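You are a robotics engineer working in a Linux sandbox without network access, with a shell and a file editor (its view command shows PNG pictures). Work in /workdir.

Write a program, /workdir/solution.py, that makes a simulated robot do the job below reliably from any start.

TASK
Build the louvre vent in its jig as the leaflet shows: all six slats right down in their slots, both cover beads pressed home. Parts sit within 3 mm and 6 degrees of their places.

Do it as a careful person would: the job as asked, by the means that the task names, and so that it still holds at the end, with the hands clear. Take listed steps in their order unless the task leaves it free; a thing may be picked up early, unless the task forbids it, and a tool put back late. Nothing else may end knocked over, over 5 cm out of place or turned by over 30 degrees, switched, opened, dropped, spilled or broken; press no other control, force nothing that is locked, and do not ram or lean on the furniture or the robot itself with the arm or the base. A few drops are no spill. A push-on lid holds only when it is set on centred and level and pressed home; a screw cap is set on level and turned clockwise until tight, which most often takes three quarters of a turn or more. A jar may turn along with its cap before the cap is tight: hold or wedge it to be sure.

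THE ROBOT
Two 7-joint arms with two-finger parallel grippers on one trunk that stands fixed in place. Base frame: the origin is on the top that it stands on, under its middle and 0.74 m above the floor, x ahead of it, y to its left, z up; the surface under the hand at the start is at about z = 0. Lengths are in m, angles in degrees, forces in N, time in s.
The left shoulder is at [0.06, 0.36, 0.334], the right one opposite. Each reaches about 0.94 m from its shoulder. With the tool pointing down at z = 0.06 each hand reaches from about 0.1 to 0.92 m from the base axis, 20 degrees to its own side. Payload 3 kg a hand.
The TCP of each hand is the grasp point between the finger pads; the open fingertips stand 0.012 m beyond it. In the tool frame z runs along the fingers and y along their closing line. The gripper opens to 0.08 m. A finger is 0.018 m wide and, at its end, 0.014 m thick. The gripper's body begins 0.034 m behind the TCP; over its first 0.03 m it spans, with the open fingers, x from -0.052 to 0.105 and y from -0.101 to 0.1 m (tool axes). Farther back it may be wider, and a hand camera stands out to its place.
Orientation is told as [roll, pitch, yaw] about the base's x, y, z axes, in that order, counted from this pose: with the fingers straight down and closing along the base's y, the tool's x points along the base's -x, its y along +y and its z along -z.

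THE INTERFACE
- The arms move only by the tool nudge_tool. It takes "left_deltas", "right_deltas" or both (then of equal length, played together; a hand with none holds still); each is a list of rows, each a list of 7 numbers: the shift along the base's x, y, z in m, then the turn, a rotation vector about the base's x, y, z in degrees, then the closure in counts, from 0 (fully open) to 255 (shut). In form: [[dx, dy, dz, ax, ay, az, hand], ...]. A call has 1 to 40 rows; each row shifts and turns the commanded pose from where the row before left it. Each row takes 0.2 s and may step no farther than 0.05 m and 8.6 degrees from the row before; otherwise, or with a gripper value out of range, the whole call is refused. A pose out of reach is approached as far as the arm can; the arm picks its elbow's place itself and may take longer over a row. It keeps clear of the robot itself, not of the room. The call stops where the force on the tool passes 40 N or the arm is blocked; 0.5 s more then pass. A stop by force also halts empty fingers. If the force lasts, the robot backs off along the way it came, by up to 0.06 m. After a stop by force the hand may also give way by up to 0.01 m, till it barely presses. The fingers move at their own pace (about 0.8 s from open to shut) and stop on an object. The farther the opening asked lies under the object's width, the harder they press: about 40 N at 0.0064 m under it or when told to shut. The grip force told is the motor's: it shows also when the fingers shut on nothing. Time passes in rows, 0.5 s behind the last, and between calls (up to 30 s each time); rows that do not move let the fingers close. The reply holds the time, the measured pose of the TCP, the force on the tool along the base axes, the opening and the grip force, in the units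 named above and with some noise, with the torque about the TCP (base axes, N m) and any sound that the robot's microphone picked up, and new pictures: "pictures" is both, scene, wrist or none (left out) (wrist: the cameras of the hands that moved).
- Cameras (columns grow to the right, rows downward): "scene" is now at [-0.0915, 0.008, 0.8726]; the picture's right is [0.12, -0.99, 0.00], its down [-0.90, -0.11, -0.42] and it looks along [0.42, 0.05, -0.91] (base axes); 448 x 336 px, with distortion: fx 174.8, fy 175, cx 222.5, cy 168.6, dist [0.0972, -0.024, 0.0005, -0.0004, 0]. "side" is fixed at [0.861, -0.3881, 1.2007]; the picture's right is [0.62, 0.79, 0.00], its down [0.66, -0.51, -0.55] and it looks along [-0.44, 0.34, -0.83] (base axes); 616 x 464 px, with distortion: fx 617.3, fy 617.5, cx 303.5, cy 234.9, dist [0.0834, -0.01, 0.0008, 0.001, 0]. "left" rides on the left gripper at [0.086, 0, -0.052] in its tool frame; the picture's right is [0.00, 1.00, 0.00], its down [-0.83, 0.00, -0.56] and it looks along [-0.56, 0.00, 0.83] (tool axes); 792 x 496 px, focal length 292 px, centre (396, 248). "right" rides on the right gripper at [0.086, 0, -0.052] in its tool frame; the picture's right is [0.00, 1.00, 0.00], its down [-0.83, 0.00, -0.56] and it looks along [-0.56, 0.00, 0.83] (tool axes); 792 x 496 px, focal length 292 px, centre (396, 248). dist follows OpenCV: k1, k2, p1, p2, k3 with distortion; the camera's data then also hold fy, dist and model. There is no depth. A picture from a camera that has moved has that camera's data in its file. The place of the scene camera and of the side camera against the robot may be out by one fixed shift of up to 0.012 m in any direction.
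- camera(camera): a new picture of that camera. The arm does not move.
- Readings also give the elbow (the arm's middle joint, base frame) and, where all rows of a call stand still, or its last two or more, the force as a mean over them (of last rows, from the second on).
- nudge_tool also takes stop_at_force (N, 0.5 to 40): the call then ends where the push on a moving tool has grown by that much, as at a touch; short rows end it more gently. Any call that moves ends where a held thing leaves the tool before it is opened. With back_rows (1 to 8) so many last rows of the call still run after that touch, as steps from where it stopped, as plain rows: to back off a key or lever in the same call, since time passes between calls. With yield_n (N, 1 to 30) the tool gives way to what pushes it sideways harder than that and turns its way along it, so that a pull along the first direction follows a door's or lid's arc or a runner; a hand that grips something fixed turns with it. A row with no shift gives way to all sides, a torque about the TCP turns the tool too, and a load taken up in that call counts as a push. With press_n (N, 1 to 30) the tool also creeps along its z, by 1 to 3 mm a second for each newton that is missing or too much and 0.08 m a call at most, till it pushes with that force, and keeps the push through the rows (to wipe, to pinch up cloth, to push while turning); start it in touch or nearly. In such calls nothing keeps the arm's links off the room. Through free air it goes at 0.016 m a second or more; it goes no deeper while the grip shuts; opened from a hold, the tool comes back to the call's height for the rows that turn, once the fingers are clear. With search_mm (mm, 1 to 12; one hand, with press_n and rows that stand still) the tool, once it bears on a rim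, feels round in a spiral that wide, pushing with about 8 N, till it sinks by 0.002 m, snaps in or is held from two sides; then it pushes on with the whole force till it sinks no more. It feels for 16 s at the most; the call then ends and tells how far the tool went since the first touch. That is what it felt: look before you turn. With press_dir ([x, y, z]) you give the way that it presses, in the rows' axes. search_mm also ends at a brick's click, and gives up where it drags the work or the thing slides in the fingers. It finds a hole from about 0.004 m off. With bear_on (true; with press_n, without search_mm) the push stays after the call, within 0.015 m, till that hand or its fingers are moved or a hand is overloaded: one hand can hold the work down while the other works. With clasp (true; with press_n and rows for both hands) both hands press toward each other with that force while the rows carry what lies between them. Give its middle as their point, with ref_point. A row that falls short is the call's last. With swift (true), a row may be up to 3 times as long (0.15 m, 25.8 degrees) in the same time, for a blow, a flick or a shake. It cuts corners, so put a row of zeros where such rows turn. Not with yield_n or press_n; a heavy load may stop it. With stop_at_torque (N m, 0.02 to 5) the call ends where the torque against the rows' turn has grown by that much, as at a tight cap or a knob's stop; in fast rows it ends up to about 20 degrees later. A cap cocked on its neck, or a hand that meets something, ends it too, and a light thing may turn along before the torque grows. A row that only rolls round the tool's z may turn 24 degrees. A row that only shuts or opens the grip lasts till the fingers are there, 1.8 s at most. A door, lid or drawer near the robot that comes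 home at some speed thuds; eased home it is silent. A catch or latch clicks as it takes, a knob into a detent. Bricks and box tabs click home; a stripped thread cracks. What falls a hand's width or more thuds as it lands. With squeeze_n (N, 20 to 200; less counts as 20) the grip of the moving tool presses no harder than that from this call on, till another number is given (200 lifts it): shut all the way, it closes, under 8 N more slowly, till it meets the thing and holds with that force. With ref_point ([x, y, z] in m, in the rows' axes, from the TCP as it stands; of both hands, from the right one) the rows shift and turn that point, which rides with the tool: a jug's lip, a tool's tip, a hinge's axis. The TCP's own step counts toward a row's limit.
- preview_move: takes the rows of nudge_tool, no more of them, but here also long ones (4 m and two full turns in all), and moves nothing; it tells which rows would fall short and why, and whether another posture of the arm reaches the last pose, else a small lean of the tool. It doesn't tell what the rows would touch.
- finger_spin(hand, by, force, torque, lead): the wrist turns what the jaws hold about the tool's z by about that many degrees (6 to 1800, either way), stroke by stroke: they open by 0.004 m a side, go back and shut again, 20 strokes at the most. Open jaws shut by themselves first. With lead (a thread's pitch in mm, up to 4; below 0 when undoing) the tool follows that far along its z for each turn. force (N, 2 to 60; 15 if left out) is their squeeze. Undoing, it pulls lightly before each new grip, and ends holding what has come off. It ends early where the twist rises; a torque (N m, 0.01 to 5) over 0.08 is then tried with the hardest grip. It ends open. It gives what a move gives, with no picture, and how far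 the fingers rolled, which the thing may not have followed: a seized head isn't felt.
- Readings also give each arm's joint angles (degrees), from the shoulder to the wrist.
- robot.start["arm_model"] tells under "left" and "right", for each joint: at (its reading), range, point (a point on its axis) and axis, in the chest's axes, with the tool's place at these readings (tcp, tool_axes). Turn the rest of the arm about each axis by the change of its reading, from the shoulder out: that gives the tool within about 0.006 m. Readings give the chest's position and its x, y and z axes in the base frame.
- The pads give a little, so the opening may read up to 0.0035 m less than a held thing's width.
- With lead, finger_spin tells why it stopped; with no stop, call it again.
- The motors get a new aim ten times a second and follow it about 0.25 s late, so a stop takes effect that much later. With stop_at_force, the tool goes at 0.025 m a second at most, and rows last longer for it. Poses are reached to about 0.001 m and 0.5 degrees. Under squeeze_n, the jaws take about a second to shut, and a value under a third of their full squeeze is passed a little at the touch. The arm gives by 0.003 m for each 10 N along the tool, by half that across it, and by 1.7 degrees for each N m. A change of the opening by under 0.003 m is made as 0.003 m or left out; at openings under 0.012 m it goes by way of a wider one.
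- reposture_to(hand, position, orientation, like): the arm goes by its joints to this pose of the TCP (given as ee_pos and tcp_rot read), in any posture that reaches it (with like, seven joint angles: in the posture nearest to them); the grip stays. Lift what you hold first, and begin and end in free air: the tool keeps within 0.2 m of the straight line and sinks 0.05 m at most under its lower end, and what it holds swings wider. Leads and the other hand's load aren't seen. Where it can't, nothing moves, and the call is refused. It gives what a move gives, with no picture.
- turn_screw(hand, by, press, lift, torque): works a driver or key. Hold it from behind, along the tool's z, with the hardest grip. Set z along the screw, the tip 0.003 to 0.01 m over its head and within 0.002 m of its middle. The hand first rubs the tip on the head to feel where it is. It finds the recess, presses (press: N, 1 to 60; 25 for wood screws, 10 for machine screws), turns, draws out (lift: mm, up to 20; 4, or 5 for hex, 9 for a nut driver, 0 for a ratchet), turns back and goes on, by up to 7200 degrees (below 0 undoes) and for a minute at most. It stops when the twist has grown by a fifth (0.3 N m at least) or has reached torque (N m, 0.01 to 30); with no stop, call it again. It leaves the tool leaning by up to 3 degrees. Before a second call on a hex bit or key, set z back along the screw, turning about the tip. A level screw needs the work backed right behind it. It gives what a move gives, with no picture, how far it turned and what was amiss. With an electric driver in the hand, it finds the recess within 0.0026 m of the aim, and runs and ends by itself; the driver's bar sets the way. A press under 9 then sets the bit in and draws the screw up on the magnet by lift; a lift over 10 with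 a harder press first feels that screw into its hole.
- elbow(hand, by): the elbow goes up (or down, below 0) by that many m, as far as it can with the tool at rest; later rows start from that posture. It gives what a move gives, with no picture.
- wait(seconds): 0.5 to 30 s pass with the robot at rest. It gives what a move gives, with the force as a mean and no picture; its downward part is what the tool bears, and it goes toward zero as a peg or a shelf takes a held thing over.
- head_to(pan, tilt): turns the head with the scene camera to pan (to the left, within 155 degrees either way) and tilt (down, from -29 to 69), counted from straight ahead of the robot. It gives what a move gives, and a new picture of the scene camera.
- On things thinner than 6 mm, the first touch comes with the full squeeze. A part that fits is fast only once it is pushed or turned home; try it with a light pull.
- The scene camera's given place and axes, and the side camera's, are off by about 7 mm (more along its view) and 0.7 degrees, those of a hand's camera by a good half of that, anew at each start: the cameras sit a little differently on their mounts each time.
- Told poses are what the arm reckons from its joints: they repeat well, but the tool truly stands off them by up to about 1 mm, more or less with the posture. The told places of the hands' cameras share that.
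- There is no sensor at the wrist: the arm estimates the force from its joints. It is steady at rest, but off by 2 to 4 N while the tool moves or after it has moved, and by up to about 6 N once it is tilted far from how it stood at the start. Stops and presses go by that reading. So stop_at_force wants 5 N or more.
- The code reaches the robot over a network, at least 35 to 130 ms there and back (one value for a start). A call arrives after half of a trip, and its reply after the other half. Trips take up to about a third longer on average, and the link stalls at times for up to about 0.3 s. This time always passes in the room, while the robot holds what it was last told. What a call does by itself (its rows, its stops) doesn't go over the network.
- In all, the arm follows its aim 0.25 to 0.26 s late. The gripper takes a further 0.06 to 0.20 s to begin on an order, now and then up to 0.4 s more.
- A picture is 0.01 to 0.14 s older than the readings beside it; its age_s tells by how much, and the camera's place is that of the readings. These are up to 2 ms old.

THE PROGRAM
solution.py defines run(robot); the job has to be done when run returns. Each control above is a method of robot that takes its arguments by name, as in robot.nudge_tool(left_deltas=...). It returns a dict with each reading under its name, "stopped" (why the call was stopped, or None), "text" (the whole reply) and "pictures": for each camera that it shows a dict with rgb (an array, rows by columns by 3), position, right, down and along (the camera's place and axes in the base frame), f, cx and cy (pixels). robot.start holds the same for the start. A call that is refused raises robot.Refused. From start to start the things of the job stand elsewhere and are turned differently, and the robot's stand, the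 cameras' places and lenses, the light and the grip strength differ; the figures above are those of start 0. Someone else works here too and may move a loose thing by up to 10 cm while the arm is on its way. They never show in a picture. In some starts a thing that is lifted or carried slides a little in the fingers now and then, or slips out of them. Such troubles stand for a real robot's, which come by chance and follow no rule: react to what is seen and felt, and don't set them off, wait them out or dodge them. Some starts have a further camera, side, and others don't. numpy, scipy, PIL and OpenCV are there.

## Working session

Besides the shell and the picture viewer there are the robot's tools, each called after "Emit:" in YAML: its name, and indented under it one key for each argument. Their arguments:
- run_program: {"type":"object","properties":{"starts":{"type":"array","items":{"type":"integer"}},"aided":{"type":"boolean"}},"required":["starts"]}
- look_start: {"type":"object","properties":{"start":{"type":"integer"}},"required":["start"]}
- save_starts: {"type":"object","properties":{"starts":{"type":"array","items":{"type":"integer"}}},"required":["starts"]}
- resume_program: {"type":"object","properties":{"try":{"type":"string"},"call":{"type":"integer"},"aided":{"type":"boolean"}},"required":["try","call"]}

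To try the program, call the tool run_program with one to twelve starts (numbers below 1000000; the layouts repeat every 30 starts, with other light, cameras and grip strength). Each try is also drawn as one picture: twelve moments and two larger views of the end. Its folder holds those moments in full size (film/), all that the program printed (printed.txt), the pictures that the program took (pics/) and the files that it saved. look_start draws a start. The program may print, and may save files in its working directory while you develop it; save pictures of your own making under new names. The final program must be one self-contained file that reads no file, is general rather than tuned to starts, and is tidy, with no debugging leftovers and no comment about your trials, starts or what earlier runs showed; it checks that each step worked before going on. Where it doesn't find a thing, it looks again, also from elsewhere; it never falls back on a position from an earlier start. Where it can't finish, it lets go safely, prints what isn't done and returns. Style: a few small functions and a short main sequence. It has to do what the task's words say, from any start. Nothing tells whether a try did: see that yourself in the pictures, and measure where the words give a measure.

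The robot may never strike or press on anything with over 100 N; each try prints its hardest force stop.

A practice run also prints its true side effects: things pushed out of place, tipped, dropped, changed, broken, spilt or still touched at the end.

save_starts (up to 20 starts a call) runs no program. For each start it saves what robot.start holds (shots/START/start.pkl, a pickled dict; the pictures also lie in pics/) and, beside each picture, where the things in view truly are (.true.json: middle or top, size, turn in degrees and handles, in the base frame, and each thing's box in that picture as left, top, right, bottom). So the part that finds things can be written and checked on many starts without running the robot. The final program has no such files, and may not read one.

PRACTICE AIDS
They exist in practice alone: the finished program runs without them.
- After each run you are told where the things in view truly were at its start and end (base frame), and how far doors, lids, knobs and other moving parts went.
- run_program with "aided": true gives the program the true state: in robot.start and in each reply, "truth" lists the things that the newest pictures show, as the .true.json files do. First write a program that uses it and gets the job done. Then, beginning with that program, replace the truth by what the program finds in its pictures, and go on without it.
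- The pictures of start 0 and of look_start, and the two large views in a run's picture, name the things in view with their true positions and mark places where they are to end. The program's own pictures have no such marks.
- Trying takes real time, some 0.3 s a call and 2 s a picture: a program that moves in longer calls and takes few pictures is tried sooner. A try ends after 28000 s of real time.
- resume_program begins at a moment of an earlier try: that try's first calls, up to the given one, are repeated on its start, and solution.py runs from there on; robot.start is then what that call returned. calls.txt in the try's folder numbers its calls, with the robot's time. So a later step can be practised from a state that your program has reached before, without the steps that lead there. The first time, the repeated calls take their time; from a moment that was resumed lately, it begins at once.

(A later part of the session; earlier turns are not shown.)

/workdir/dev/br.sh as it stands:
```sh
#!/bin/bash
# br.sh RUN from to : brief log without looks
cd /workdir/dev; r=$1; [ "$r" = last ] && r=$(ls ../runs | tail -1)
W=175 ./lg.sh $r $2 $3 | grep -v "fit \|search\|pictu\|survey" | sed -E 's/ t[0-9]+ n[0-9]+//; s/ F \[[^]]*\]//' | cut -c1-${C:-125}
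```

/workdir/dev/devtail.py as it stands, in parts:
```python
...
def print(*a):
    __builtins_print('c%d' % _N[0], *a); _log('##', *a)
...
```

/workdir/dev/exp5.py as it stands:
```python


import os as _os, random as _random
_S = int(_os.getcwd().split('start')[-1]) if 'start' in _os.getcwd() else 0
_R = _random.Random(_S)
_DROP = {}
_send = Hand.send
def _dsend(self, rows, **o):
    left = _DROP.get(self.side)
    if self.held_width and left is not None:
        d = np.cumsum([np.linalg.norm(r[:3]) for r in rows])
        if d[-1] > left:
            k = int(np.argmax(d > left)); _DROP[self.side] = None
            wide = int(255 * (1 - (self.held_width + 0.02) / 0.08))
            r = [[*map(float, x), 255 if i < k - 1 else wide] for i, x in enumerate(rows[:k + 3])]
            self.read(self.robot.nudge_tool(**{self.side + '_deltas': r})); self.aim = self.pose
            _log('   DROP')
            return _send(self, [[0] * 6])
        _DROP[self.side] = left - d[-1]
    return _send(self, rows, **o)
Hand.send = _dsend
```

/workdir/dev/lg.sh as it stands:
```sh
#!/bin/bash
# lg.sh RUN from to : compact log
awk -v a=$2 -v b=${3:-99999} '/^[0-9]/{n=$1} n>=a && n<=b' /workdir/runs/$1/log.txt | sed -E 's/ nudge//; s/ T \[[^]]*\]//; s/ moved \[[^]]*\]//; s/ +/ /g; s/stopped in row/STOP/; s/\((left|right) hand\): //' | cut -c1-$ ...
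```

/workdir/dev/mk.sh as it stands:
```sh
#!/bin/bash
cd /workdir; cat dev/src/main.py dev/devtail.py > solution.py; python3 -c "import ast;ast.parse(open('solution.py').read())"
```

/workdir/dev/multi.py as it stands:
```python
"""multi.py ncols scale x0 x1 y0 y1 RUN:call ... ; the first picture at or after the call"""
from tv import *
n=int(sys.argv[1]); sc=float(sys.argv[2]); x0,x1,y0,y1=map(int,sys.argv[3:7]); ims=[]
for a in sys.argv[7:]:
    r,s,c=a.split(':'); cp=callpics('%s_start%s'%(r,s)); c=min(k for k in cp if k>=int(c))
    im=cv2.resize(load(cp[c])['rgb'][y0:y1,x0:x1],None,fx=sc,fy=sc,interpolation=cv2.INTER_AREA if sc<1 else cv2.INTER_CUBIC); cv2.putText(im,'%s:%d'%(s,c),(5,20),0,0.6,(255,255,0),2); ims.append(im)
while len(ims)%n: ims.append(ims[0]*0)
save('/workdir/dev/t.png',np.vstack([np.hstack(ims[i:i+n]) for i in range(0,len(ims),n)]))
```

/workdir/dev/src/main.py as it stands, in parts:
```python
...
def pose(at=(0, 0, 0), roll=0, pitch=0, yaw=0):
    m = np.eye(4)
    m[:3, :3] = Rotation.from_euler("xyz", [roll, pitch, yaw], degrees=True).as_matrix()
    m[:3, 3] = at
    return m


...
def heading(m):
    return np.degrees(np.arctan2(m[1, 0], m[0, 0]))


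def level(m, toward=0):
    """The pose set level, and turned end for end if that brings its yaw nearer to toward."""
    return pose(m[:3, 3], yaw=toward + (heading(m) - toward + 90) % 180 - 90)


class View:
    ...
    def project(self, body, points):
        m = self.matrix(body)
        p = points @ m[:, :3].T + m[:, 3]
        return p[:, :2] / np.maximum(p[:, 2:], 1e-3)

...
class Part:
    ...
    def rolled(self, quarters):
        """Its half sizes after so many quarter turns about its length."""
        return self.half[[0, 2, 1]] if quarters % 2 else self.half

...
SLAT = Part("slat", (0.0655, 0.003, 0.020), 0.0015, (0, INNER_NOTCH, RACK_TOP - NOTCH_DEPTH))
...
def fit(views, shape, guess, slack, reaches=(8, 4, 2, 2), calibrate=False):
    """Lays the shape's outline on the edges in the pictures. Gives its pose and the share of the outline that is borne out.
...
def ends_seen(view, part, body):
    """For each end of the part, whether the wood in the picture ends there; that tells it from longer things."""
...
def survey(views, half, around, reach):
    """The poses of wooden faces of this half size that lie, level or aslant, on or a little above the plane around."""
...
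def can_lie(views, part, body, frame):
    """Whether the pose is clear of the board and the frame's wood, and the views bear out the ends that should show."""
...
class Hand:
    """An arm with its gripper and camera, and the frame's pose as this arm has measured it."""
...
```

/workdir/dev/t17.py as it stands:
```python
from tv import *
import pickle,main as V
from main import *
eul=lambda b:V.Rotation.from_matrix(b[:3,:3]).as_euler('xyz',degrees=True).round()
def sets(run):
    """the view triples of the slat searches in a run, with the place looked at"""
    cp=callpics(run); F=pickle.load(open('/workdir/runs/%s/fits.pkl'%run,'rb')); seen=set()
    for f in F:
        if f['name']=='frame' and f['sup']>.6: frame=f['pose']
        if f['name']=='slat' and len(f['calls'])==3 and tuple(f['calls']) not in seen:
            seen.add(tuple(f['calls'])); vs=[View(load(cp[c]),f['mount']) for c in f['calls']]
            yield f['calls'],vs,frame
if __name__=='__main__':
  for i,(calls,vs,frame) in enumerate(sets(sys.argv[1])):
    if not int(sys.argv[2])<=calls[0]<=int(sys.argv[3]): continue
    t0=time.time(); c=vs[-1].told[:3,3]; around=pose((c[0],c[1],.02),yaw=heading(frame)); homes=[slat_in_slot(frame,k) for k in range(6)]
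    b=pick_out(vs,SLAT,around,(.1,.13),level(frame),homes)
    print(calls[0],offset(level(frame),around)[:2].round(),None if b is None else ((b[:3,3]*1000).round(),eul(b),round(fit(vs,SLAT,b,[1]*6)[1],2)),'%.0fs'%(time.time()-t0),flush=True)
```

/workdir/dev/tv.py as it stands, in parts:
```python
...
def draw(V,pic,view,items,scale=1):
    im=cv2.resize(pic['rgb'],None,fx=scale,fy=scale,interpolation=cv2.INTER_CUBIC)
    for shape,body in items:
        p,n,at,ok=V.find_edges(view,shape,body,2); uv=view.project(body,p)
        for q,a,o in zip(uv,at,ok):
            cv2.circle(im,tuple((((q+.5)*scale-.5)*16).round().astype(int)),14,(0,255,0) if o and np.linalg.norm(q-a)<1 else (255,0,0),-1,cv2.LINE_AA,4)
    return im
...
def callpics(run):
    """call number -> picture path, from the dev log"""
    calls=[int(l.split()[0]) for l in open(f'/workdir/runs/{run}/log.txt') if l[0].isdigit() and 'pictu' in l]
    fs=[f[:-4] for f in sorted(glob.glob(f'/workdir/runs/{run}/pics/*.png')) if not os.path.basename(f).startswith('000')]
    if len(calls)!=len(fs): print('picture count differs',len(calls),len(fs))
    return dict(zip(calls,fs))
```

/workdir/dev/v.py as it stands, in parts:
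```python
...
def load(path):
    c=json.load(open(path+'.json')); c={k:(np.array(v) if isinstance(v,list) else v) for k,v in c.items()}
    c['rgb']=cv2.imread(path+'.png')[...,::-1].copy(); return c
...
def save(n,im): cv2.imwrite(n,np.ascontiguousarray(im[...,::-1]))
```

Emit:
resume_program:
  try: "046_start308"
  call: 77

```text
start 308: the program ran to its end; ended at 375 s after 92 calls; force stops 0; side effects: none; picture: runs/047_start308/film.png
truly, at the start (base frame, m): louvre slat middle [0.31, 0.215, 0.043], turned -90.0 degrees; louvre slat middle [0.31, 0.265, 0.043], turned -90.0 degrees; louvre slat middle [0.31, 0.315, 0.043], turned -90.0 degrees; louvre slat middle [0.31, -0.175, 0.043], turned -90.0 degrees; louvre slat middle [0.31, -0.225, 0.043], turned -90.0 degrees; louvre slat middle [0.31, -0.275, 0.043], turned -90.0 degrees; cover bead middle [0.31, -0.35, 0.033], turned 0.0 degrees; cover bead middle [0.31, 0.39, 0.033], turned 0.0 degrees; louvre vent leaflet middle [0.583, -0.034, 0.133], turned -85.0 degrees; louvre frame middle [0.31, 0.02, 0.038], turned -90.0 degrees; louvre vent kit board middle [0.31, 0.02, 0.018], turned -90.0 degrees
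truly, at the end (base frame, m): louvre slat middle [0.31, 0.093, 0.039], turned -90.0 degrees; louvre slat middle [0.31, 0.064, 0.039], turned -90.0 degrees; louvre slat middle [0.31, 0.035, 0.039], turned -90.0 degrees; louvre slat middle [0.31, -0.175, 0.043], turned -90.0 degrees; louvre slat middle [0.31, -0.225, 0.043], turned -90.0 degrees; louvre slat middle [0.31, -0.275, 0.043], turned -90.0 degrees; cover bead middle [0.31, -0.35, 0.033], turned 0.0 degrees; cover bead middle [0.31, 0.39, 0.033], turned 0.0 degrees; blue buffing cloth middle [0.301, 0.555, 0.018], its own corners [[0.192, 0.526, 0.001], [0.3, 0.552, 0.001], [0.421, 0.622, 0.001], [0.324, 0.491, 0.001]], 26% lying open
c31 fit_slat: no upright slat is to be seen
```

Emit:
resume_program:
  try: "046_start308"
  call: 100

```text
start 308: the program ran to its end; ended at 472 s after 75 calls; force stops 0; side effects: none; picture: runs/048_start308/film.png
truly, at the start (base frame, m): louvre slat middle [0.31, 0.215, 0.043], turned -90.0 degrees; louvre slat middle [0.31, 0.265, 0.043], turned -90.0 degrees; louvre slat middle [0.31, 0.315, 0.043], turned -90.0 degrees; louvre slat middle [0.31, -0.175, 0.043], turned -90.0 degrees; louvre slat middle [0.31, -0.225, 0.043], turned -90.0 degrees; louvre slat middle [0.31, -0.275, 0.043], turned -90.0 degrees; cover bead middle [0.31, -0.35, 0.033], turned 0.0 degrees; cover bead middle [0.31, 0.39, 0.033], turned 0.0 degrees; louvre vent leaflet middle [0.583, -0.034, 0.133], turned -85.0 degrees; louvre frame middle [0.31, 0.02, 0.038], turned -90.0 degrees; louvre vent kit board middle [0.31, 0.02, 0.018], turned -90.0 degrees
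truly, at the end (base frame, m): louvre slat middle [0.311, 0.094, 0.039], turned -91.0 degrees; louvre slat middle [0.31, 0.065, 0.039], turned -91.0 degrees; louvre slat middle [0.31, 0.036, 0.039], turned -91.0 degrees; louvre slat middle [0.31, -0.175, 0.043], turned -90.0 degrees; louvre slat middle [0.31, -0.225, 0.043], turned -90.0 degrees; louvre slat middle [0.31, -0.275, 0.043], turned -90.0 degrees; cover bead middle [0.31, -0.35, 0.033], turned 0.0 degrees; cover bead middle [0.31, 0.39, 0.033], turned 0.0 degrees; blue buffing cloth middle [0.301, 0.555, 0.018], its own corners [[0.192, 0.526, 0.001], [0.3, 0.552, 0.001], [0.421, 0.622, 0.001], [0.324, 0.491, 0.001]], 26% lying open
c19 recover_slat: the part has slipped
c42 fit_slat: the slat does not enter its slot
```

```bash
cd /workdir/dev; python3 summ.py 047; python3 summ.py 048; F='s/\[ ?-?[0-9]+( -?[0-9]+){6}\]//'; ./br.sh 047_start308 0 32 | sed -E "$F"; echo; ./br.sh 048_start308 0 62 | sed -E "$F"; grep -A0 "fit slat" ../runs/048_start308/log.txt | grep -v "\[[0-9]*, " | cut -c1-170
```

```text
308 {8 32 4 62 -8 -12} [slat: no upright slat @31] {3 196 -17 88 0 12} repos p-0.0 p-0.1 p-0.2
308 {8 45 -5 61 -19 -22} [recover_slat: slip @19] [slat: slat does not enter its slot @42] {None} p-0.1 p-0.1 p-0.2
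 LOOSE slat (array([ 8., 32., 4.]), array([ 62., -8., -12.]))
12 l g63 [369.8 40.8 109.3] [-0.1, 10.1, -12.2] op59.8  
13 l g63 stop_ [370.4 41.7 69.7] [-0.1, 10.1, -12.2] op59.8  
14 l g255 [370.9 42.2 69.6] [0.1, 10.1, -12.3] op8.3  
15 l g255 [370.9 42.2 69.6] [0.1, 10.2, -12.3] op8.3  
16 l g255 [369.8 11.3 98.7] [0.0, 9.9, -12.2] op8.3  
17 l g255 [369.6 11.3 164.7] [0.0, 9.9, -12.2] op8.3  
18 l g255 [365. 216.9 110.4] [0.1, 18.0, 0.0] op8.0  
19 l g255 [365.5 216.1 65.1] [0.2, 18.0, 0.0] op8.0  
20 l g255 stop_ [365.6 215.8 58.8] [0.3, 18.5, 0.0] op8.0  STOP 6 TOUCH
21 l g255 [364.9 218.5 64.2] [-0.2, 17.8, -0.5] op8.0  
22 l g255 stop_ [365.4 218.8 58.7] [-0.1, 18.3, -0.5] op8.0  STOP 6 TOUCH
23 l g255 [365.3 214.5 64.8] [0.1, 17.6, 0.0] op8.0  
24 l g255 stop_ [365.7 213.7 58.8] [0.2, 18.1, 0.2] op8.0  STOP 6 TOUCH
25 l g255 [365.6 216.3 65.6] [0.2, 18.0, -0.3] op8.0  
26 l g255 stop_ [365.7 216.5 58.3] [0.3, 18.5, -0.3] op8.0  STOP 6 TOUCH
27 l g181 [365.8 216.5 58.3] [0.0, 18.0, -0.3] op23.0  
28 l g181 [365.1 216.7 122.5] [0.0, 18.0, -0.4] op23.0  
 SLOT 2 proud None sups 0.04 0.02 0.01 0.00 0.01 0.01 0.01 0.01 0.05 
## fit_slat: no upright slat is to be seen
32 l g181 [373.3 268.9 302.8] [-0.2, 20.5, -0.4] op23.0  

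1 l g0 [372.6 268.7 302.1] [0.1, 20.9, -0.7] op79.4  
2 l g0 [372.6 268.7 302. ] [0.0, 20.9, -0.7] op79.4  
3 l g0 [420.3 440.8 340.3] [-0.1, 17.1, 0.0] op79.4  
 LOOSE slat (array([ 8., 45., -5.]), array([ 61., -19., -22.]))
15 l g63 [365.7 45.6 109.9] [0.1, 9.8, -22.6] op60.5  
16 l g63 stop_ [365.1 45.9 70. ] [0.1, 9.9, -22.6] op60.5  
17 l g255 [365.9 45.8 70.7] [1.0, 9.6, -21.3] op12.8  
18 l g255 [366.1 45.6 70.8] [0.9, 9.8, -21.4] op12.5  
19 l g255 [365.4 15.7 99.9] [0.1, 10.1, -22.6] op6.1  
## recover_slat: the part has slipped
20 l g255 [365.1 -14. 156.7] [0.1, 10.2, -22.4] op6.1  
21 l g255 [366.3 215.6 109.5] [1.3, 28.5, 0.9] op6.1  
22 l g255 [366.1 215.6 64.7] [1.2, 28.4, 0.9] op6.1  
23 l g255 stop_ [366.6 214.9 47.6] [1.2, 28.4, 0.9] op6.1  STOP 11 TOUCH
24 l g187 [365.8 215.6 48.2] [1.2, 28.4, 0.9] op20.8  
25 l g187 [365.8 215.8 112.2] [1.2, 28.3, 0.9] op21.1  
26 l g187 [365.4 216.5 269.7] [1.2, 28.2, 0.9] op21.1  
27 l g187 [419.4 440.2 340.4] [0.0, 17.2, -0.3] op21.1  
 SLOT 2 proud None sups 0.00 0.01 0.01 0.01 0.01 0.00 0.01 0.01 0.05 
31 l g172 [313.8 214.7 106.4] [0.0, 17.1, 0.2] op25.9  
32 l g172 stop_ [314.2 214.7 66.2] [0.0, 17.2, 0.2] op25.9  
33 l g255 [314.2 214.7 66. ] [0.0, 17.1, 0.2] op5.1  
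34 l g255 [313.3 214.9 131.2] [0.0, 17.2, 0.2] op5.1  
36 l g255 [309.9 -10.7 98.9] [31.9, 14.7, 8.3] op4.5  
37 l g255 stop_ [310.1 -2.8 90.8] [32.0, 14.7, 8.3] op4.5  STOP 16 TOUCH
38 l g255 [308.6 -7.2 95.6] [32.4, 14.2, 8.4] op4.5  
39 l g255 stop_ [309.2 -2.7 90.7] [32.4, 14.3, 8.4] op4.5  STOP 11 TOUCH
40 l g255 [309.8 -7. 95.5] [32.3, 14.9, 8.5] op4.5  
41 l g255 stop_ [310.5 -2.5 90.9] [32.2, 14.9, 8.4] op4.5  STOP 9 TOUCH
42 l g255 [310. -10.6 98.5] [32.2, 15.0, 8.3] op4.5  
## fit_slat: the slat does not enter its slot
43 l g255 [310.1 -10.7 126. ] [32.1, 15.0, 8.3] op4.5  
44 l g255 [314.7 215.1 130.7] [-0.1, 17.0, 0.3] op4.5  
45 l g255 [314. 214.7 85.4] [0.0, 17.0, 0.3] op4.5  
46 l g255 stop_ [314.3 214.3 72. ] [0.0, 17.0, 0.3] op4.5  STOP 9 TOUCH
47 l g192 [314.2 214.3 72. ] [0.0, 17.0, 0.3] op19.5  
48 l g192 [313.4 214.7 136.7] [0.0, 17.0, 0.3] op19.5  
49 l g192 [313.4 214.5 270.6] [-0.1, 16.8, 0.2] op19.5  
50 l g192 [420.2 440.5 339.2] [0.2, 17.1, -0.1] op19.5  
 LOOSE slat None
 SLOT 2 proud None sups 0.03 0.01 0.00 0.01 0.01 0.01 0.01 0.01 0.05 
59 l g172 [314.8 215.1 106.6] [-0.1, 17.0, -0.1] op25.6  
60 l g172 stop_ [314.6 215. 67.4] [-0.1, 17.0, -0.1] op25.6  
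61 l g255 [314.7 214.9 67. ] [-0.1, 17.1, 0.0] op5.1  
62 l g255 [314.1 215.2 131.3] [-0.1, 17.1, -0.1] op5.1  
--
--
--
--
--
--
--
   fit slat [30] sup 1.00 moved [-0.39  1.43  0.06 -0.01 -0.   -0.2 ] at [313.7 214.7  43.5] [-0.  -0.   0.1]  
--
   fit slat [35] sup 0.59 moved [ 0.03  0.07 -0.12 -0.    0.01 -0.02] at [322.2   1.5  91.5] [31.1  2.8  0.6]  
--
   fit slat [52] sup 1.00 moved [ 0.28 -0.03  0.01  0.   -0.    0.59] at [314.1 214.9  43.4] [ 0.  -0.  -0.1]  
--
--
--
--
   fit slat [58] sup 1.00 moved [ 0.05  1.48  0.33 -0.01 -0.   -0.35] at [314.5 214.9  43.6] [-0.  -0.  -0.1]  
--
   fit slat [63] sup 0.82 moved [-0.   -0.23  0.09  0.    0.   -0.07] at [322.7   1.2  90.8] [31.   2.7  0.8]  
```

```bash
cd /workdir/dev; cp src/main.py src/main_v6.py; cat > exp12.py <<'E'


_PLAN = {_R.randrange(3): _R.uniform(0, 0.11), 3 + _R.randrange(3): _R.uniform(0, 0.11)}
_ARM = [None]
_ins, _send2 = insert_slat, Hand.send
def _asend(self, rows, **o):
    if _ARM[0] is not None and self.held_width and 'pictures' in o:
        _DROP[self.side] = max(0.03, sum(np.linalg.norm(r[:3]) for r in rows) - _ARM[0] - 0.001); _ARM[0] = None
    return _send2(self, rows, **o)
Hand.send = _asend
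def insert_slat(hand, slot):
    _ARM[0] = _PLAN.pop(slot, None)
    try: return _ins(hand, slot)
    finally: _DROP[hand.side] = _ARM[0] = None
def fit_bead(hand, rail): pass
TRIES = 4
E
./mk.sh; cat exp5.py exp12.py >> ../solution.py
```

```text
(no output)
```

Emit:
run_program:
  starts: [400,401,402,403,404,405,406,407,408,409]
  aided: true

```text
start 400: the program ran to its end; ended at 632 s after 253 calls; force stops 0; side effects: none; picture: runs/049_start400/film.png
truly, at the start (base frame, m): louvre slat middle [0.36, 0.215, 0.043], turned -90.0 degrees; louvre slat middle [0.36, 0.265, 0.043], turned -90.0 degrees; louvre slat middle [0.36, 0.315, 0.043], turned -90.0 degrees; louvre slat middle [0.36, -0.175, 0.043], turned -90.0 degrees; louvre slat middle [0.36, -0.225, 0.043], turned -90.0 degrees; louvre slat middle [0.36, -0.275, 0.043], turned -90.0 degrees; cover bead middle [0.36, -0.35, 0.033], turned 0.0 degrees; cover bead middle [0.36, 0.39, 0.033], turned 0.0 degrees; louvre vent leaflet middle [0.617, 0.058, 0.133], turned -93.0 degrees; louvre frame middle [0.36, 0.02, 0.038], turned -90.0 degrees; louvre vent kit board middle [0.36, 0.02, 0.018], turned -90.0 degrees
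truly, at the end (base frame, m): louvre slat middle [0.36, 0.094, 0.039], turned -90.0 degrees; louvre slat middle [0.36, 0.065, 0.039], turned -90.0 degrees; louvre slat middle [0.36, 0.036, 0.039], turned -90.0 degrees; louvre slat middle [0.36, -0.05, 0.039], turned -90.0 degrees; louvre slat middle [0.36, 0.007, 0.039], turned -90.0 degrees; louvre slat middle [0.36, -0.022, 0.039], turned -90.0 degrees; cover bead middle [0.36, -0.35, 0.033], turned 0.0 degrees; cover bead middle [0.36, 0.39, 0.033], turned 0.0 degrees; blue buffing cloth middle [0.351, 0.555, 0.018], its own corners [[0.242, 0.526, 0.001], [0.35, 0.552, 0.001], [0.471, 0.622, 0.001], [0.374, 0.491, 0.001]], 26% lying open
c45 fit_slat: the part has slipped
c123 fit_slat: the part has slipped
c164 fit_slat: no upright slat is to be seen

start 401: the program ran to its end; ended at 1180 s after 200 calls; force stops 0; side effects: none; picture: runs/049_start401/film.png
truly, at the start (base frame, m): louvre slat middle [0.36, 0.265, 0.043], turned -90.0 degrees; louvre slat middle [0.36, 0.315, 0.043], turned -90.0 degrees; louvre slat middle [0.36, 0.365, 0.043], turned -90.0 degrees; louvre slat middle [0.36, -0.125, 0.043], turned -90.0 degrees; louvre slat middle [0.36, -0.175, 0.043], turned -90.0 degrees; louvre slat middle [0.36, -0.225, 0.043], turned -90.0 degrees; cover bead middle [0.36, -0.3, 0.033], turned 0.0 degrees; cover bead middle [0.36, 0.44, 0.033], turned 0.0 degrees; louvre vent leaflet middle [0.636, 0.035, 0.133], turned -94.0 degrees; louvre frame middle [0.36, 0.07, 0.038], turned -90.0 degrees; louvre vent kit board middle [0.36, 0.07, 0.018], turned -90.0 degrees
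truly, at the end (base frame, m): louvre slat middle [0.36, 0.144, 0.039], turned -90.0 degrees; louvre slat middle [0.369, 0.127, 0.058], turned 0.0 degrees; louvre slat middle [0.36, 0.115, 0.039], turned -90.0 degrees; louvre slat middle [0.36, -0.125, 0.043], turned -90.0 degrees; louvre slat middle [0.36, -0.175, 0.043], turned -90.0 degrees; louvre slat middle [0.36, -0.225, 0.043], turned -90.0 degrees; cover bead middle [0.36, -0.3, 0.033], turned 0.0 degrees; cover bead middle [0.36, 0.44, 0.033], turned 0.0 degrees; blue buffing cloth middle [0.351, 0.605, 0.018], its own corners [[0.242, 0.576, 0.001], [0.35, 0.602, 0.001], [0.471, 0.672, 0.001], [0.374, 0.541, 0.001]], 26% lying open
c46 fit_slat: the part has slipped
c72 fit_slat: no upright slat is to be seen
c104 fit_slat: no upright slat is to be seen
c136 fit_slat: no upright slat is to be seen
c168 fit_slat: no upright slat is to be seen
c197 Not done: slat 3, slat 4, slat 5, slat 6, a last check of slat 5, a last check of slat 4, a last check of slat 3, a last check of slat 2, a last check of slat 1, the far bead, the near bead

start 402: the program ran to its end; ended at 1271 s after 229 calls; force stops 0; side effects: none; picture: runs/049_start402/film.png
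truly, at the start (base frame, m): louvre slat middle [0.36, 0.265, 0.043], turned -90.0 degrees; louvre slat middle [0.36, 0.315, 0.043], turned -90.0 degrees; louvre slat middle [0.36, 0.365, 0.043], turned -90.0 degrees; louvre slat middle [0.36, -0.125, 0.043], turned -90.0 degrees; louvre slat middle [0.36, -0.175, 0.043], turned -90.0 degrees; louvre slat middle [0.36, -0.225, 0.043], turned -90.0 degrees; cover bead middle [0.36, -0.3, 0.033], turned 0.0 degrees; cover bead middle [0.36, 0.44, 0.033], turned 0.0 degrees; louvre vent leaflet middle [0.632, 0.158, 0.133], turned -87.0 degrees; louvre frame middle [0.36, 0.07, 0.038], turned -90.0 degrees; louvre vent kit board middle [0.36, 0.07, 0.018], turned -90.0 degrees
truly, at the end (base frame, m): louvre slat middle [0.36, 0.144, 0.039], turned -90.0 degrees; louvre slat middle [0.368, 0.132, 0.058], turned 0.0 degrees; louvre slat middle [0.359, 0.115, 0.039], turned -90.0 degrees; louvre slat middle [0.36, -0.125, 0.043], turned -90.0 degrees; louvre slat middle [0.36, -0.175, 0.043], turned -90.0 degrees; louvre slat middle [0.36, -0.225, 0.043], turned -90.0 degrees; cover bead middle [0.36, -0.3, 0.033], turned 0.0 degrees; cover bead middle [0.36, 0.44, 0.033], turned 0.0 degrees; blue buffing cloth middle [0.351, 0.605, 0.018], its own corners [[0.242, 0.576, 0.001], [0.35, 0.602, 0.001], [0.471, 0.672, 0.001], [0.374, 0.541, 0.001]], 26% lying open; louvre vent leaflet middle [0.632, 0.158, 0.133], turned -87.0 degrees
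c45 fit_slat: the part has slipped
c68 fit_slat: the slat does not enter its slot
c101 fit_slat: no upright slat is to be seen
c133 fit_slat: no upright slat is to be seen
c165 fit_slat: no upright slat is to be seen
c197 fit_slat: no upright slat is to be seen
c226 Not done: slat 3, slat 4, slat 5, slat 6, a last check of slat 5, a last check of slat 4, a last check of slat 3, a last check of slat 2, a last check of slat 1, the far bead, the near bead

start 403: the program ran to its end; ended at 800 s after 280 calls; force stops 1, the hardest at 40 N; side effects: none; picture: runs/049_start403/film.png
truly, at the start (base frame, m): louvre slat middle [0.36, 0.115, 0.043], turned -90.0 degrees; louvre slat middle [0.36, 0.165, 0.043], turned -90.0 degrees; louvre slat middle [0.36, 0.215, 0.043], turned -90.0 degrees; louvre slat middle [0.36, -0.275, 0.043], turned -90.0 degrees; louvre slat middle [0.36, -0.325, 0.043], turned -90.0 degrees; louvre slat middle [0.36, -0.375, 0.043], turned -90.0 degrees; cover bead middle [0.36, -0.45, 0.033], turned 0.0 degrees; cover bead middle [0.36, 0.29, 0.033], turned 0.0 degrees; louvre vent leaflet middle [0.64, -0.111, 0.133], turned -91.0 degrees
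truly, at the end (base frame, m): louvre slat middle [0.361, -0.064, 0.039], turned -90.0 degrees; louvre slat middle [0.361, -0.006, 0.039], turned -90.0 degrees; louvre slat middle [0.361, -0.035, 0.039], turned -90.0 degrees; louvre slat middle [0.361, -0.151, 0.039], turned -90.0 degrees; louvre slat middle [0.361, -0.093, 0.039], turned -90.0 degrees; louvre slat middle [0.36, -0.122, 0.039], turned -90.0 degrees; cover bead middle [0.36, -0.45, 0.033], turned 0.0 degrees; cover bead middle [0.36, 0.29, 0.033], turned 0.0 degrees; blue buffing cloth middle [0.351, 0.455, 0.018], its own corners [[0.242, 0.426, 0.001], [0.35, 0.452, 0.001], [0.471, 0.522, 0.001], [0.374, 0.391, 0.001]], 26% lying open
c30 fit_slat: the part has slipped
c71 fit_slat: no upright slat is to be seen
c161 fit_slat: the part has slipped
c202 fit_slat: no upright slat is to be seen

start 404: the program ran to its end; ended at 1104 s after 350 calls; force stops 1, the hardest at 40 N; side effects: none; picture: runs/049_start404/film.png
truly, at the start (base frame, m): louvre slat middle [0.36, 0.315, 0.043], turned -90.0 degrees; louvre slat middle [0.36, 0.365, 0.043], turned -90.0 degrees; louvre slat middle [0.36, 0.415, 0.043], turned -90.0 degrees; louvre slat middle [0.36, -0.075, 0.043], turned -90.0 degrees; louvre slat middle [0.36, -0.125, 0.043], turned -90.0 degrees; louvre slat middle [0.36, -0.175, 0.043], turned -90.0 degrees; cover bead middle [0.36, -0.25, 0.033], turned 0.0 degrees; cover bead middle [0.36, 0.49, 0.033], turned 0.0 degrees; louvre vent leaflet middle [0.641, 0.068, 0.133], turned -93.0 degrees; blue buffing cloth middle [0.351, 0.655, 0.018], its own corners [[0.242, 0.626, 0.001], [0.35, 0.652, 0.001], [0.471, 0.722, 0.001], [0.374, 0.591, 0.001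]], 26% lying open
truly, at the end (base frame, m): louvre slat middle [0.36, 0.136, 0.039], turned -90.0 degrees; louvre slat middle [0.36, 0.194, 0.039], turned -90.0 degrees; louvre slat middle [0.36, 0.165, 0.039], turned -90.0 degrees; louvre slat middle [0.361, 0.049, 0.039], turned -90.0 degrees; louvre slat middle [0.361, 0.107, 0.039], turned -90.0 degrees; louvre slat middle [0.361, 0.078, 0.039], turned -90.0 degrees; cover bead middle [0.36, -0.25, 0.033], turned 0.0 degrees; cover bead middle [0.36, 0.49, 0.033], turned 0.0 degrees; blue buffing cloth middle [0.351, 0.655, 0.018], its own corners [[0.242, 0.626, 0.001], [0.35, 0.652, 0.001], [0.471, 0.722, 0.001], [0.374, 0.591, 0.001]], 26% lying open; louvre frame middle [0.36, 0.121, 0.038], turned -90.0 degrees
c30 fit_slat: the part has slipped
c71 fit_slat: no upright slat is to be seen
c129 fit_slat: no upright slat is to be seen
c208 fit_slat: the part has slipped
c249 fit_slat: no upright slat is to be seen

start 405: the program ran to its end; ended at 524 s after 249 calls; force stops 0; side effects: none; picture: runs/049_start405/film.png
truly, at the start (base frame, m): louvre slat middle [0.31, 0.215, 0.043], turned -90.0 degrees; louvre slat middle [0.31, 0.265, 0.043], turned -90.0 degrees; louvre slat middle [0.31, 0.315, 0.043], turned -90.0 degrees; louvre slat middle [0.31, -0.175, 0.043], turned -90.0 degrees; louvre slat middle [0.31, -0.225, 0.043], turned -90.0 degrees; louvre slat middle [0.31, -0.275, 0.043], turned -90.0 degrees; cover bead middle [0.31, -0.35, 0.033], turned 0.0 degrees; cover bead middle [0.31, 0.39, 0.033], turned 0.0 degrees; louvre vent leaflet middle [0.569, -0.016, 0.133], turned -87.0 degrees
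truly, at the end (base frame, m): louvre slat middle [0.31, 0.095, 0.039], turned -90.0 degrees; louvre slat middle [0.311, 0.066, 0.039], turned -90.0 degrees; louvre slat middle [0.311, 0.037, 0.039], turned -90.0 degrees; louvre slat middle [0.311, 0.008, 0.039], turned -90.0 degrees; louvre slat middle [0.311, -0.021, 0.039], turned -90.0 degrees; louvre slat middle [0.311, -0.05, 0.039], turned -90.0 degrees; cover bead middle [0.31, -0.35, 0.033], turned 0.0 degrees; cover bead middle [0.31, 0.39, 0.033], turned 0.0 degrees; blue buffing cloth middle [0.301, 0.555, 0.018], its own corners [[0.192, 0.526, 0.001], [0.3, 0.552, 0.001], [0.421, 0.622, 0.001], [0.324, 0.491, 0.001]], 26% lying open
c30 fit_slat: the part has slipped
c135 fit_slat: the slat does not enter its slot
c187 fit_slat: the part has slipped

start 406: the program ran to its end; ended at 724 s after 264 calls; force stops 0; side effects: none; picture: runs/049_start406/film.png
truly, at the start (base frame, m): louvre slat middle [0.31, 0.215, 0.043], turned -90.0 degrees; louvre slat middle [0.31, 0.265, 0.043], turned -90.0 degrees; louvre slat middle [0.31, 0.315, 0.043], turned -90.0 degrees; louvre slat middle [0.31, -0.175, 0.043], turned -90.0 degrees; louvre slat middle [0.31, -0.225, 0.043], turned -90.0 degrees; louvre slat middle [0.31, -0.275, 0.043], turned -90.0 degrees; cover bead middle [0.31, -0.35, 0.033], turned 0.0 degrees; cover bead middle [0.31, 0.39, 0.033], turned 0.0 degrees; louvre vent leaflet middle [0.567, 0.05, 0.133], turned -93.0 degrees
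truly, at the end (base frame, m): louvre slat middle [0.31, 0.094, 0.039], turned -90.0 degrees; louvre slat middle [0.31, 0.036, 0.039], turned -90.0 degrees; louvre slat middle [0.31, 0.065, 0.039], turned -90.0 degrees; louvre slat middle [0.31, 0.007, 0.039], turned -90.0 degrees; louvre slat middle [0.31, -0.051, 0.039], turned -90.0 degrees; louvre slat middle [0.31, -0.022, 0.039], turned -90.0 degrees; cover bead middle [0.31, -0.35, 0.033], turned 0.0 degrees; cover bead middle [0.31, 0.39, 0.033], turned 0.0 degrees; blue buffing cloth middle [0.301, 0.555, 0.018], its own corners [[0.192, 0.526, 0.001], [0.3, 0.552, 0.001], [0.421, 0.622, 0.001], [0.324, 0.491, 0.001]], 26% lying open
c45 fit_slat: the part has slipped
c71 fit_slat: no upright slat is to be seen
c164 fit_slat: the part has slipped
c190 fit_slat: no upright slat is to be seen

start 407: the program ran to its end; ended at 512 s after 229 calls; force stops 0; side effects: none; picture: runs/049_start407/film.png
truly, at the start (base frame, m): louvre slat middle [0.36, 0.265, 0.043], turned -90.0 degrees; louvre slat middle [0.36, 0.315, 0.043], turned -90.0 degrees; louvre slat middle [0.36, 0.365, 0.043], turned -90.0 degrees; louvre slat middle [0.36, -0.125, 0.043], turned -90.0 degrees; louvre slat middle [0.36, -0.175, 0.043], turned -90.0 degrees; louvre slat middle [0.36, -0.225, 0.043], turned -90.0 degrees; cover bead middle [0.36, -0.3, 0.033], turned 0.0 degrees; cover bead middle [0.36, 0.44, 0.033], turned 0.0 degrees; louvre vent leaflet middle [0.622, 0.041, 0.133], turned -90.0 degrees; louvre frame middle [0.36, 0.07, 0.038], turned -90.0 degrees; louvre vent kit board middle [0.36, 0.07, 0.018], turned -90.0 degrees
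truly, at the end (base frame, m): louvre slat middle [0.36, 0.144, 0.039], turned -90.0 degrees; louvre slat middle [0.36, 0.115, 0.039], turned -90.0 degrees; louvre slat middle [0.36, 0.086, 0.039], turned -90.0 degrees; louvre slat middle [0.36, 0.057, 0.039], turned -90.0 degrees; louvre slat middle [0.36, -0.001, 0.039], turned 90.0 degrees; louvre slat middle [0.36, 0.028, 0.039], turned -90.0 degrees; cover bead middle [0.36, -0.3, 0.033], turned 0.0 degrees; cover bead middle [0.36, 0.44, 0.033], turned 0.0 degrees; blue buffing cloth middle [0.351, 0.605, 0.018], its own corners [[0.242, 0.576, 0.001], [0.35, 0.602, 0.001], [0.471, 0.672, 0.001], [0.374, 0.541, 0.001]], 26% lying open
c60 fit_slat: the part has slipped
c141 fit_slat: the part has slipped
c167 fit_slat: no upright slat is to be seen

start 408: the program ran to its end; ended at 964 s after 348 calls; force stops 0; side effects: none; picture: runs/049_start408/film.png
truly, at the start (base frame, m): louvre slat middle [0.36, 0.115, 0.043], turned -90.0 degrees; louvre slat middle [0.36, 0.165, 0.043], turned -90.0 degrees; louvre slat middle [0.36, 0.215, 0.043], turned -90.0 degrees; louvre slat middle [0.36, -0.275, 0.043], turned -90.0 degrees; louvre slat middle [0.36, -0.325, 0.043], turned -90.0 degrees; louvre slat middle [0.36, -0.375, 0.043], turned -90.0 degrees; cover bead middle [0.36, -0.45, 0.033], turned 0.0 degrees; cover bead middle [0.36, 0.29, 0.033], turned 0.0 degrees; louvre vent leaflet middle [0.616, -0.107, 0.133], turned -87.0 degrees; louvre frame middle [0.36, -0.08, 0.038], turned -90.0 degrees; louvre vent kit board middle [0.36, -0.08, 0.018], turned -90.0 degrees
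truly, at the end (base frame, m): louvre slat middle [0.361, -0.006, 0.039], turned -90.0 degrees; louvre slat middle [0.36, -0.035, 0.039], turned -90.0 degrees; louvre slat middle [0.36, -0.064, 0.039], turned -90.0 degrees; louvre slat middle [0.36, -0.093, 0.039], turned -90.0 degrees; louvre slat middle [0.36, -0.122, 0.039], turned -90.0 degrees; louvre slat middle [0.36, -0.151, 0.039], turned -90.0 degrees; cover bead middle [0.36, -0.45, 0.033], turned 0.0 degrees; cover bead middle [0.36, 0.29, 0.033], turned 0.0 degrees; blue buffing cloth middle [0.351, 0.455, 0.018], its own corners [[0.242, 0.426, 0.001], [0.35, 0.452, 0.001], [0.471, 0.522, 0.001], [0.374, 0.391, 0.001]], 26% lying open
c37 fit_slat: the slat does not enter its slot
c81 fit_slat: the slat does not enter its slot
c118 fit_slat: the part has slipped
c175 fit_slat: the slat does not enter its slot
c210 fit_slat: the part has slipped
c259 fit_slat: the part has slipped

start 409: the program ran to its end; ended at 1173 s after 198 calls; force stops 0; side effects: none; picture: runs/049_start409/film.png
truly, at the start (base frame, m): louvre slat middle [0.31, 0.215, 0.043], turned -90.0 degrees; louvre slat middle [0.31, 0.265, 0.043], turned -90.0 degrees; louvre slat middle [0.31, 0.315, 0.043], turned -90.0 degrees; louvre slat middle [0.31, -0.175, 0.043], turned -90.0 degrees; louvre slat middle [0.31, -0.225, 0.043], turned -90.0 degrees; louvre slat middle [0.31, -0.275, 0.043], turned -90.0 degrees; cover bead middle [0.31, -0.35, 0.033], turned 0.0 degrees; cover bead middle [0.31, 0.39, 0.033], turned 0.0 degrees; louvre vent leaflet middle [0.58, 0.085, 0.133], turned -89.0 degrees; louvre frame middle [0.31, 0.02, 0.038], turned -90.0 degrees; louvre vent kit board middle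 [0.31, 0.02, 0.018], turned -90.0 degrees
truly, at the end (base frame, m): louvre slat middle [0.31, 0.094, 0.039], turned -90.0 degrees; louvre slat middle [0.31, 0.065, 0.039], turned -90.0 degrees; louvre slat middle [0.319, 0.091, 0.056], turned -86.0 degrees; louvre slat middle [0.31, -0.175, 0.043], turned -90.0 degrees; louvre slat middle [0.31, -0.225, 0.043], turned -90.0 degrees; louvre slat middle [0.31, -0.275, 0.043], turned -90.0 degrees; cover bead middle [0.31, -0.35, 0.033], turned 0.0 degrees; cover bead middle [0.31, 0.39, 0.033], turned 0.0 degrees; blue buffing cloth middle [0.301, 0.555, 0.018], its own corners [[0.192, 0.526, 0.001], [0.3, 0.552, 0.001], [0.421, 0.622, 0.001], [0.324, 0.491, 0.001]], 26% lying open
c60 fit_slat: the part has slipped
c93 fit_slat: no upright slat is to be seen
c125 fit_slat: no upright slat is to be seen
c163 fit_slat: no upright slat is to be seen
c195 Not done: slat 3, slat 4, slat 5, slat 6, a last check of slat 5, a last check of slat 4, a last check of slat 3, a last check of slat 2, a last check of slat 1, the far bead, the near bead
```

```bash
cd /workdir/dev; python3 summ.py 049 | sed -E 's/ p-?0\.[0-9]/ p/g; s/\[Not done[^]]*\]/[NOT DONE]/'; python3 multi.py 3 1.3 230 570 20 330 049:401:70 049:402:99 049:409:65 049:401:51 049:402:50 049:409:97
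```

```text
400 p DROP [slat: slip @45] {1 77 3 -90 1 12} repos p p DROP [slat: slip @123] {None} p p [slat: no upright slat @164] {-4 -147 -23 -52 0 -0} drag {43 -157 -33 -89 -0 6} drag {62 -157 -32 -87 0 5} repos p p p p p p
401 repos p DROP [slat: slip @46] {None} p [slat: no upright slat @72] {None} @104 {None} @136 {None} @168 {None} [NOT DONE]
402 p DROP [slat: slip @45] {None} 4/11 7/11 [slat: slat does not enter its slot @68] {None} 8/16 p [slat: no upright slat @101] {None} @133 {None} @165 {None} @197 {None} [NOT DONE]
403 DROP [slat: slip @30] {None} p p [slat: no upright slat @71] {2 149 -24 56 -0 0} drag {46 154 -33 -85 -1 -1} LIMIT@100 drag {57 154 -33 -86 -1 -1} repos p DROP [slat: slip @161] {None} p p [slat: no upright slat @202] {1 -157 -33 87 -0 -1} drag {57 -158 -32 87 -0 -2} repos p p p p p p
404 DROP [slat: slip @30] {None} p p [slat: no upright slat @71] {1 159 -25 -63 0 -2} drag {28 156 -33 -86 -1 0} drag {44 156 -33 89 -0 -0} drag {48 156 -33 -86 -1 0} drag LIMIT@125 @129 {49 156 -32 -86 -1 -0} drag {55 156 -32 -86 -1 -0} reach@172 p repos DROP [slat: slip @208] {None} p p [slat: no upright slat @249] {3 -150 -24 -56 0 0} drag {41 -158 -33 87 1 7} drag {53 -157 -33 88 0 7} drag {54 -157 -33 -88 -0 7} repos p p p p p p
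405 DROP [slat: slip @30] {14 68 -12 -90 -19 7} 7/11 6/11 repos p p p 8/12 [slat: slat does not enter its slot @135] {None} p p DROP [slat: slip @187] {5 -193 -17 -90 -0 0} repos p p p p p p
406 p DROP [slat: slip @45] {None} p [slat: no upright slat @71] {6 156 -33 -86 -1 1} drag {57 156 -32 -86 -0 0} repos p p DROP [slat: slip @164] {None} p [slat: no upright slat @190] {4 -158 -33 -89 -0 -1} drag {56 -157 -33 86 -0 -1} repos p p p p p p
407 p p DROP [slat: slip @60] {9 97 3 -88 -0 7} repos p p DROP [slat: slip @141] {None} p [slat: no upright slat @167] {4 -212 -17 -89 -0 1} repos p p p p p p
408 [slat: slat does not enter its slot @37] {None} p [slat: slat does not enter its slot @81] {None} p DROP [slat: slip @118] {12 68 2 -89 -1 -9} repos [slat: slat does not enter its slot @175] {None} p [slat: slip @210] {None} p 13/17 p DROP [slat: slip @259] {10 -147 -23 -52 0 -0} drag {45 -155 -33 -90 0 5} drag {57 -155 -33 -89 -0 5} repos p p p p p p
409 p p DROP [slat: slip @60] {None} [slat: no upright slat @93] {None} @125 {None} @163 {None} [NOT DONE]
```

View /workdir/dev/t.png

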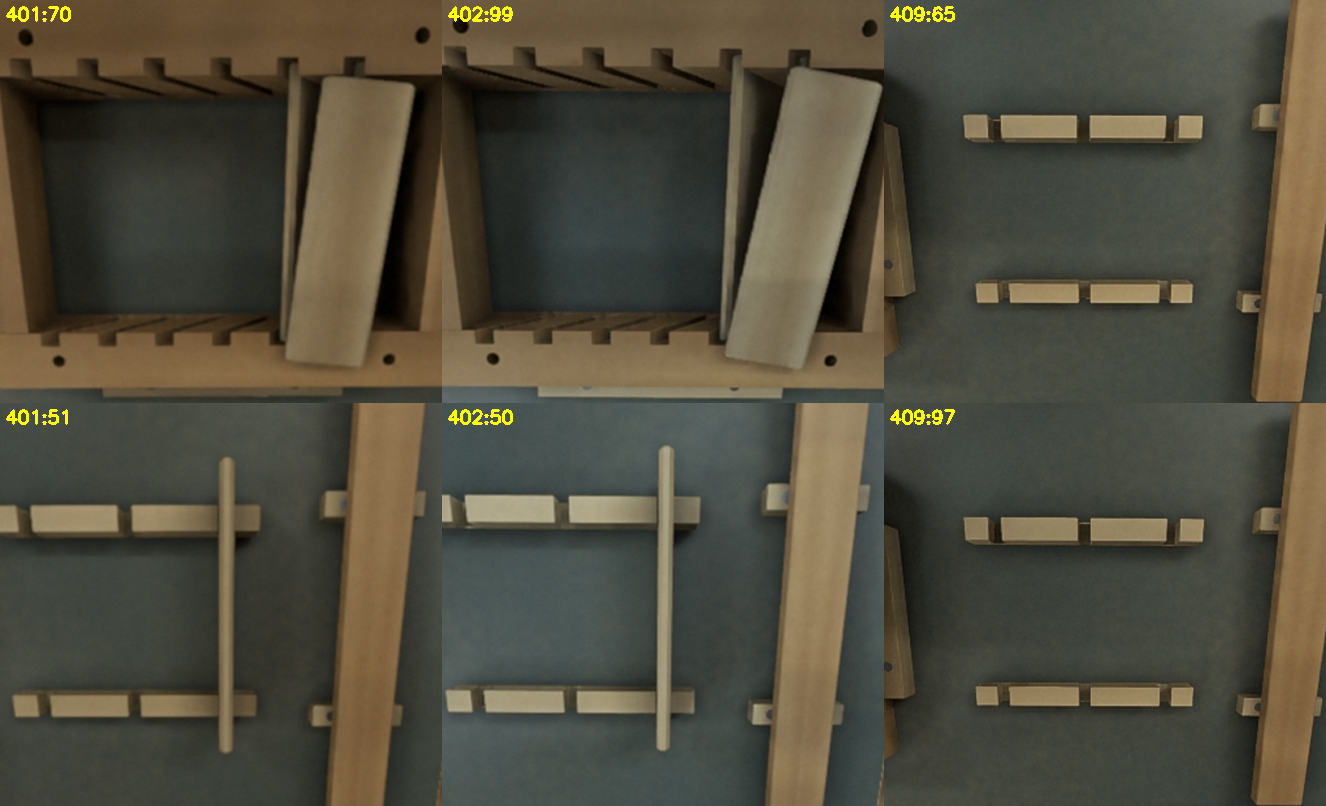

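```bash
cd /workdir/dev; cat > t19.py <<'E'
from t17 import *
cases={'049_start401':((.369,.127,.058),),'049_start402':((.368,.132,.058),),'049_start409':((.319,.091,.056),)}
ims=[]
for run,(c,) in cases.items():
    cp=callpics(run); n=0
    for calls,vs,frame in sets(run):
        cam=vs[-1].told[:3,3]
        if np.abs(cam[:2]-c[:2]).max()>.11 or calls[0]<45: continue
        n+=1
        if n>3: break
        s,b=max((fit(vs,SLAT,pose(c,r,p,y),[6,7,7,8,4,4])[::-1] for r in (70,90,110) for p in (-5,) for y in (-12,0,12)),key=lambda x:x[0])
        around=pose((cam[0],cam[1],.02),yaw=heading(frame))
        g=[(g[:3,3]*1000).round().tolist()+eul(g).tolist() for g in survey(vs,SLAT.rolled(1),around,(.1,.13)) if np.linalg.norm(g[:3,3]-c)<.03]
        print(run[-3:],calls[0],'%.2f'%s,(b[:3,3]*1000).round(),eul(b),np.array([ends_seen(v,SLAT,b) for v in vs]).astype(int).tolist(),can_lie(vs,SLAT,b,level(frame)),g,flush=True)
        if n==1:
            for k,v in zip(calls,vs):
                u=v.project(b,np.zeros((1,3)))[0].astype(int); im=draw(V,load(cp[k]),v,[(SLAT,b)],2); ims.append(im[max(0,2*u[1]-170):][:340,max(0,2*u[0]-170):][:,:340])
save('t.png',np.vstack([np.hstack(ims[i:i+3]) for i in range(0,len(ims),3)]))
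E
python3 t19.py
```

```text
401 52 0.82 [369. 124.  58.] [89. -1. -9.] [[1, 0], [1, 0], [1, 0]] False [[369.0, 120.0, 60.0, 15.0, 0.0, -8.0]]
401 81 0.80 [369. 127.  59.] [93. -1. -6.] [[1, 0], [1, 0], [1, 0]] False [[370.0, 124.0, 56.0, 15.0, 0.0, -8.0]]
401 84 0.81 [369. 127.  58.] [89. -1. -6.] [[1, 0], [1, 0], [1, 1]] False [[368.0, 124.0, 64.0, -15.0, 0.0, -5.0]]
402 51 0.25 [369. 139.  55.] [ 62. -12.  -9.] [[0, 0], [0, 0], [0, 0]] False []
402 79 0.79 [369. 130.  59.] [ 89.  -1. -17.] [[1, 0], [1, 0], [1, 1]] False [[367.0, 128.0, 64.0, -15.0, 0.0, -17.0]]
402 110 0.83 [368. 132.  58.] [ 93.  -1. -10.] [[1, 0], [1, 0], [1, 0]] False [[369.0, 128.0, 56.0, 15.0, 0.0, -10.0]]
409 70 0.71 [318.  91.  57.] [ 46. -18. -14.] [[1, 0], [1, 0], [1, 1]] False [[318.0, 88.0, 60.0, -45.0, -9.0, -14.0]]
409 82 0.84 [319.  90.  56.] [ 46. -17. -14.] [[1, 1], [0, 0], [0, 1]] True []
409 85 0.39 [318.  96.  62.] [119.  -1.  -0.] [[0, 0], [0, 0], [0, 0]] False []
```

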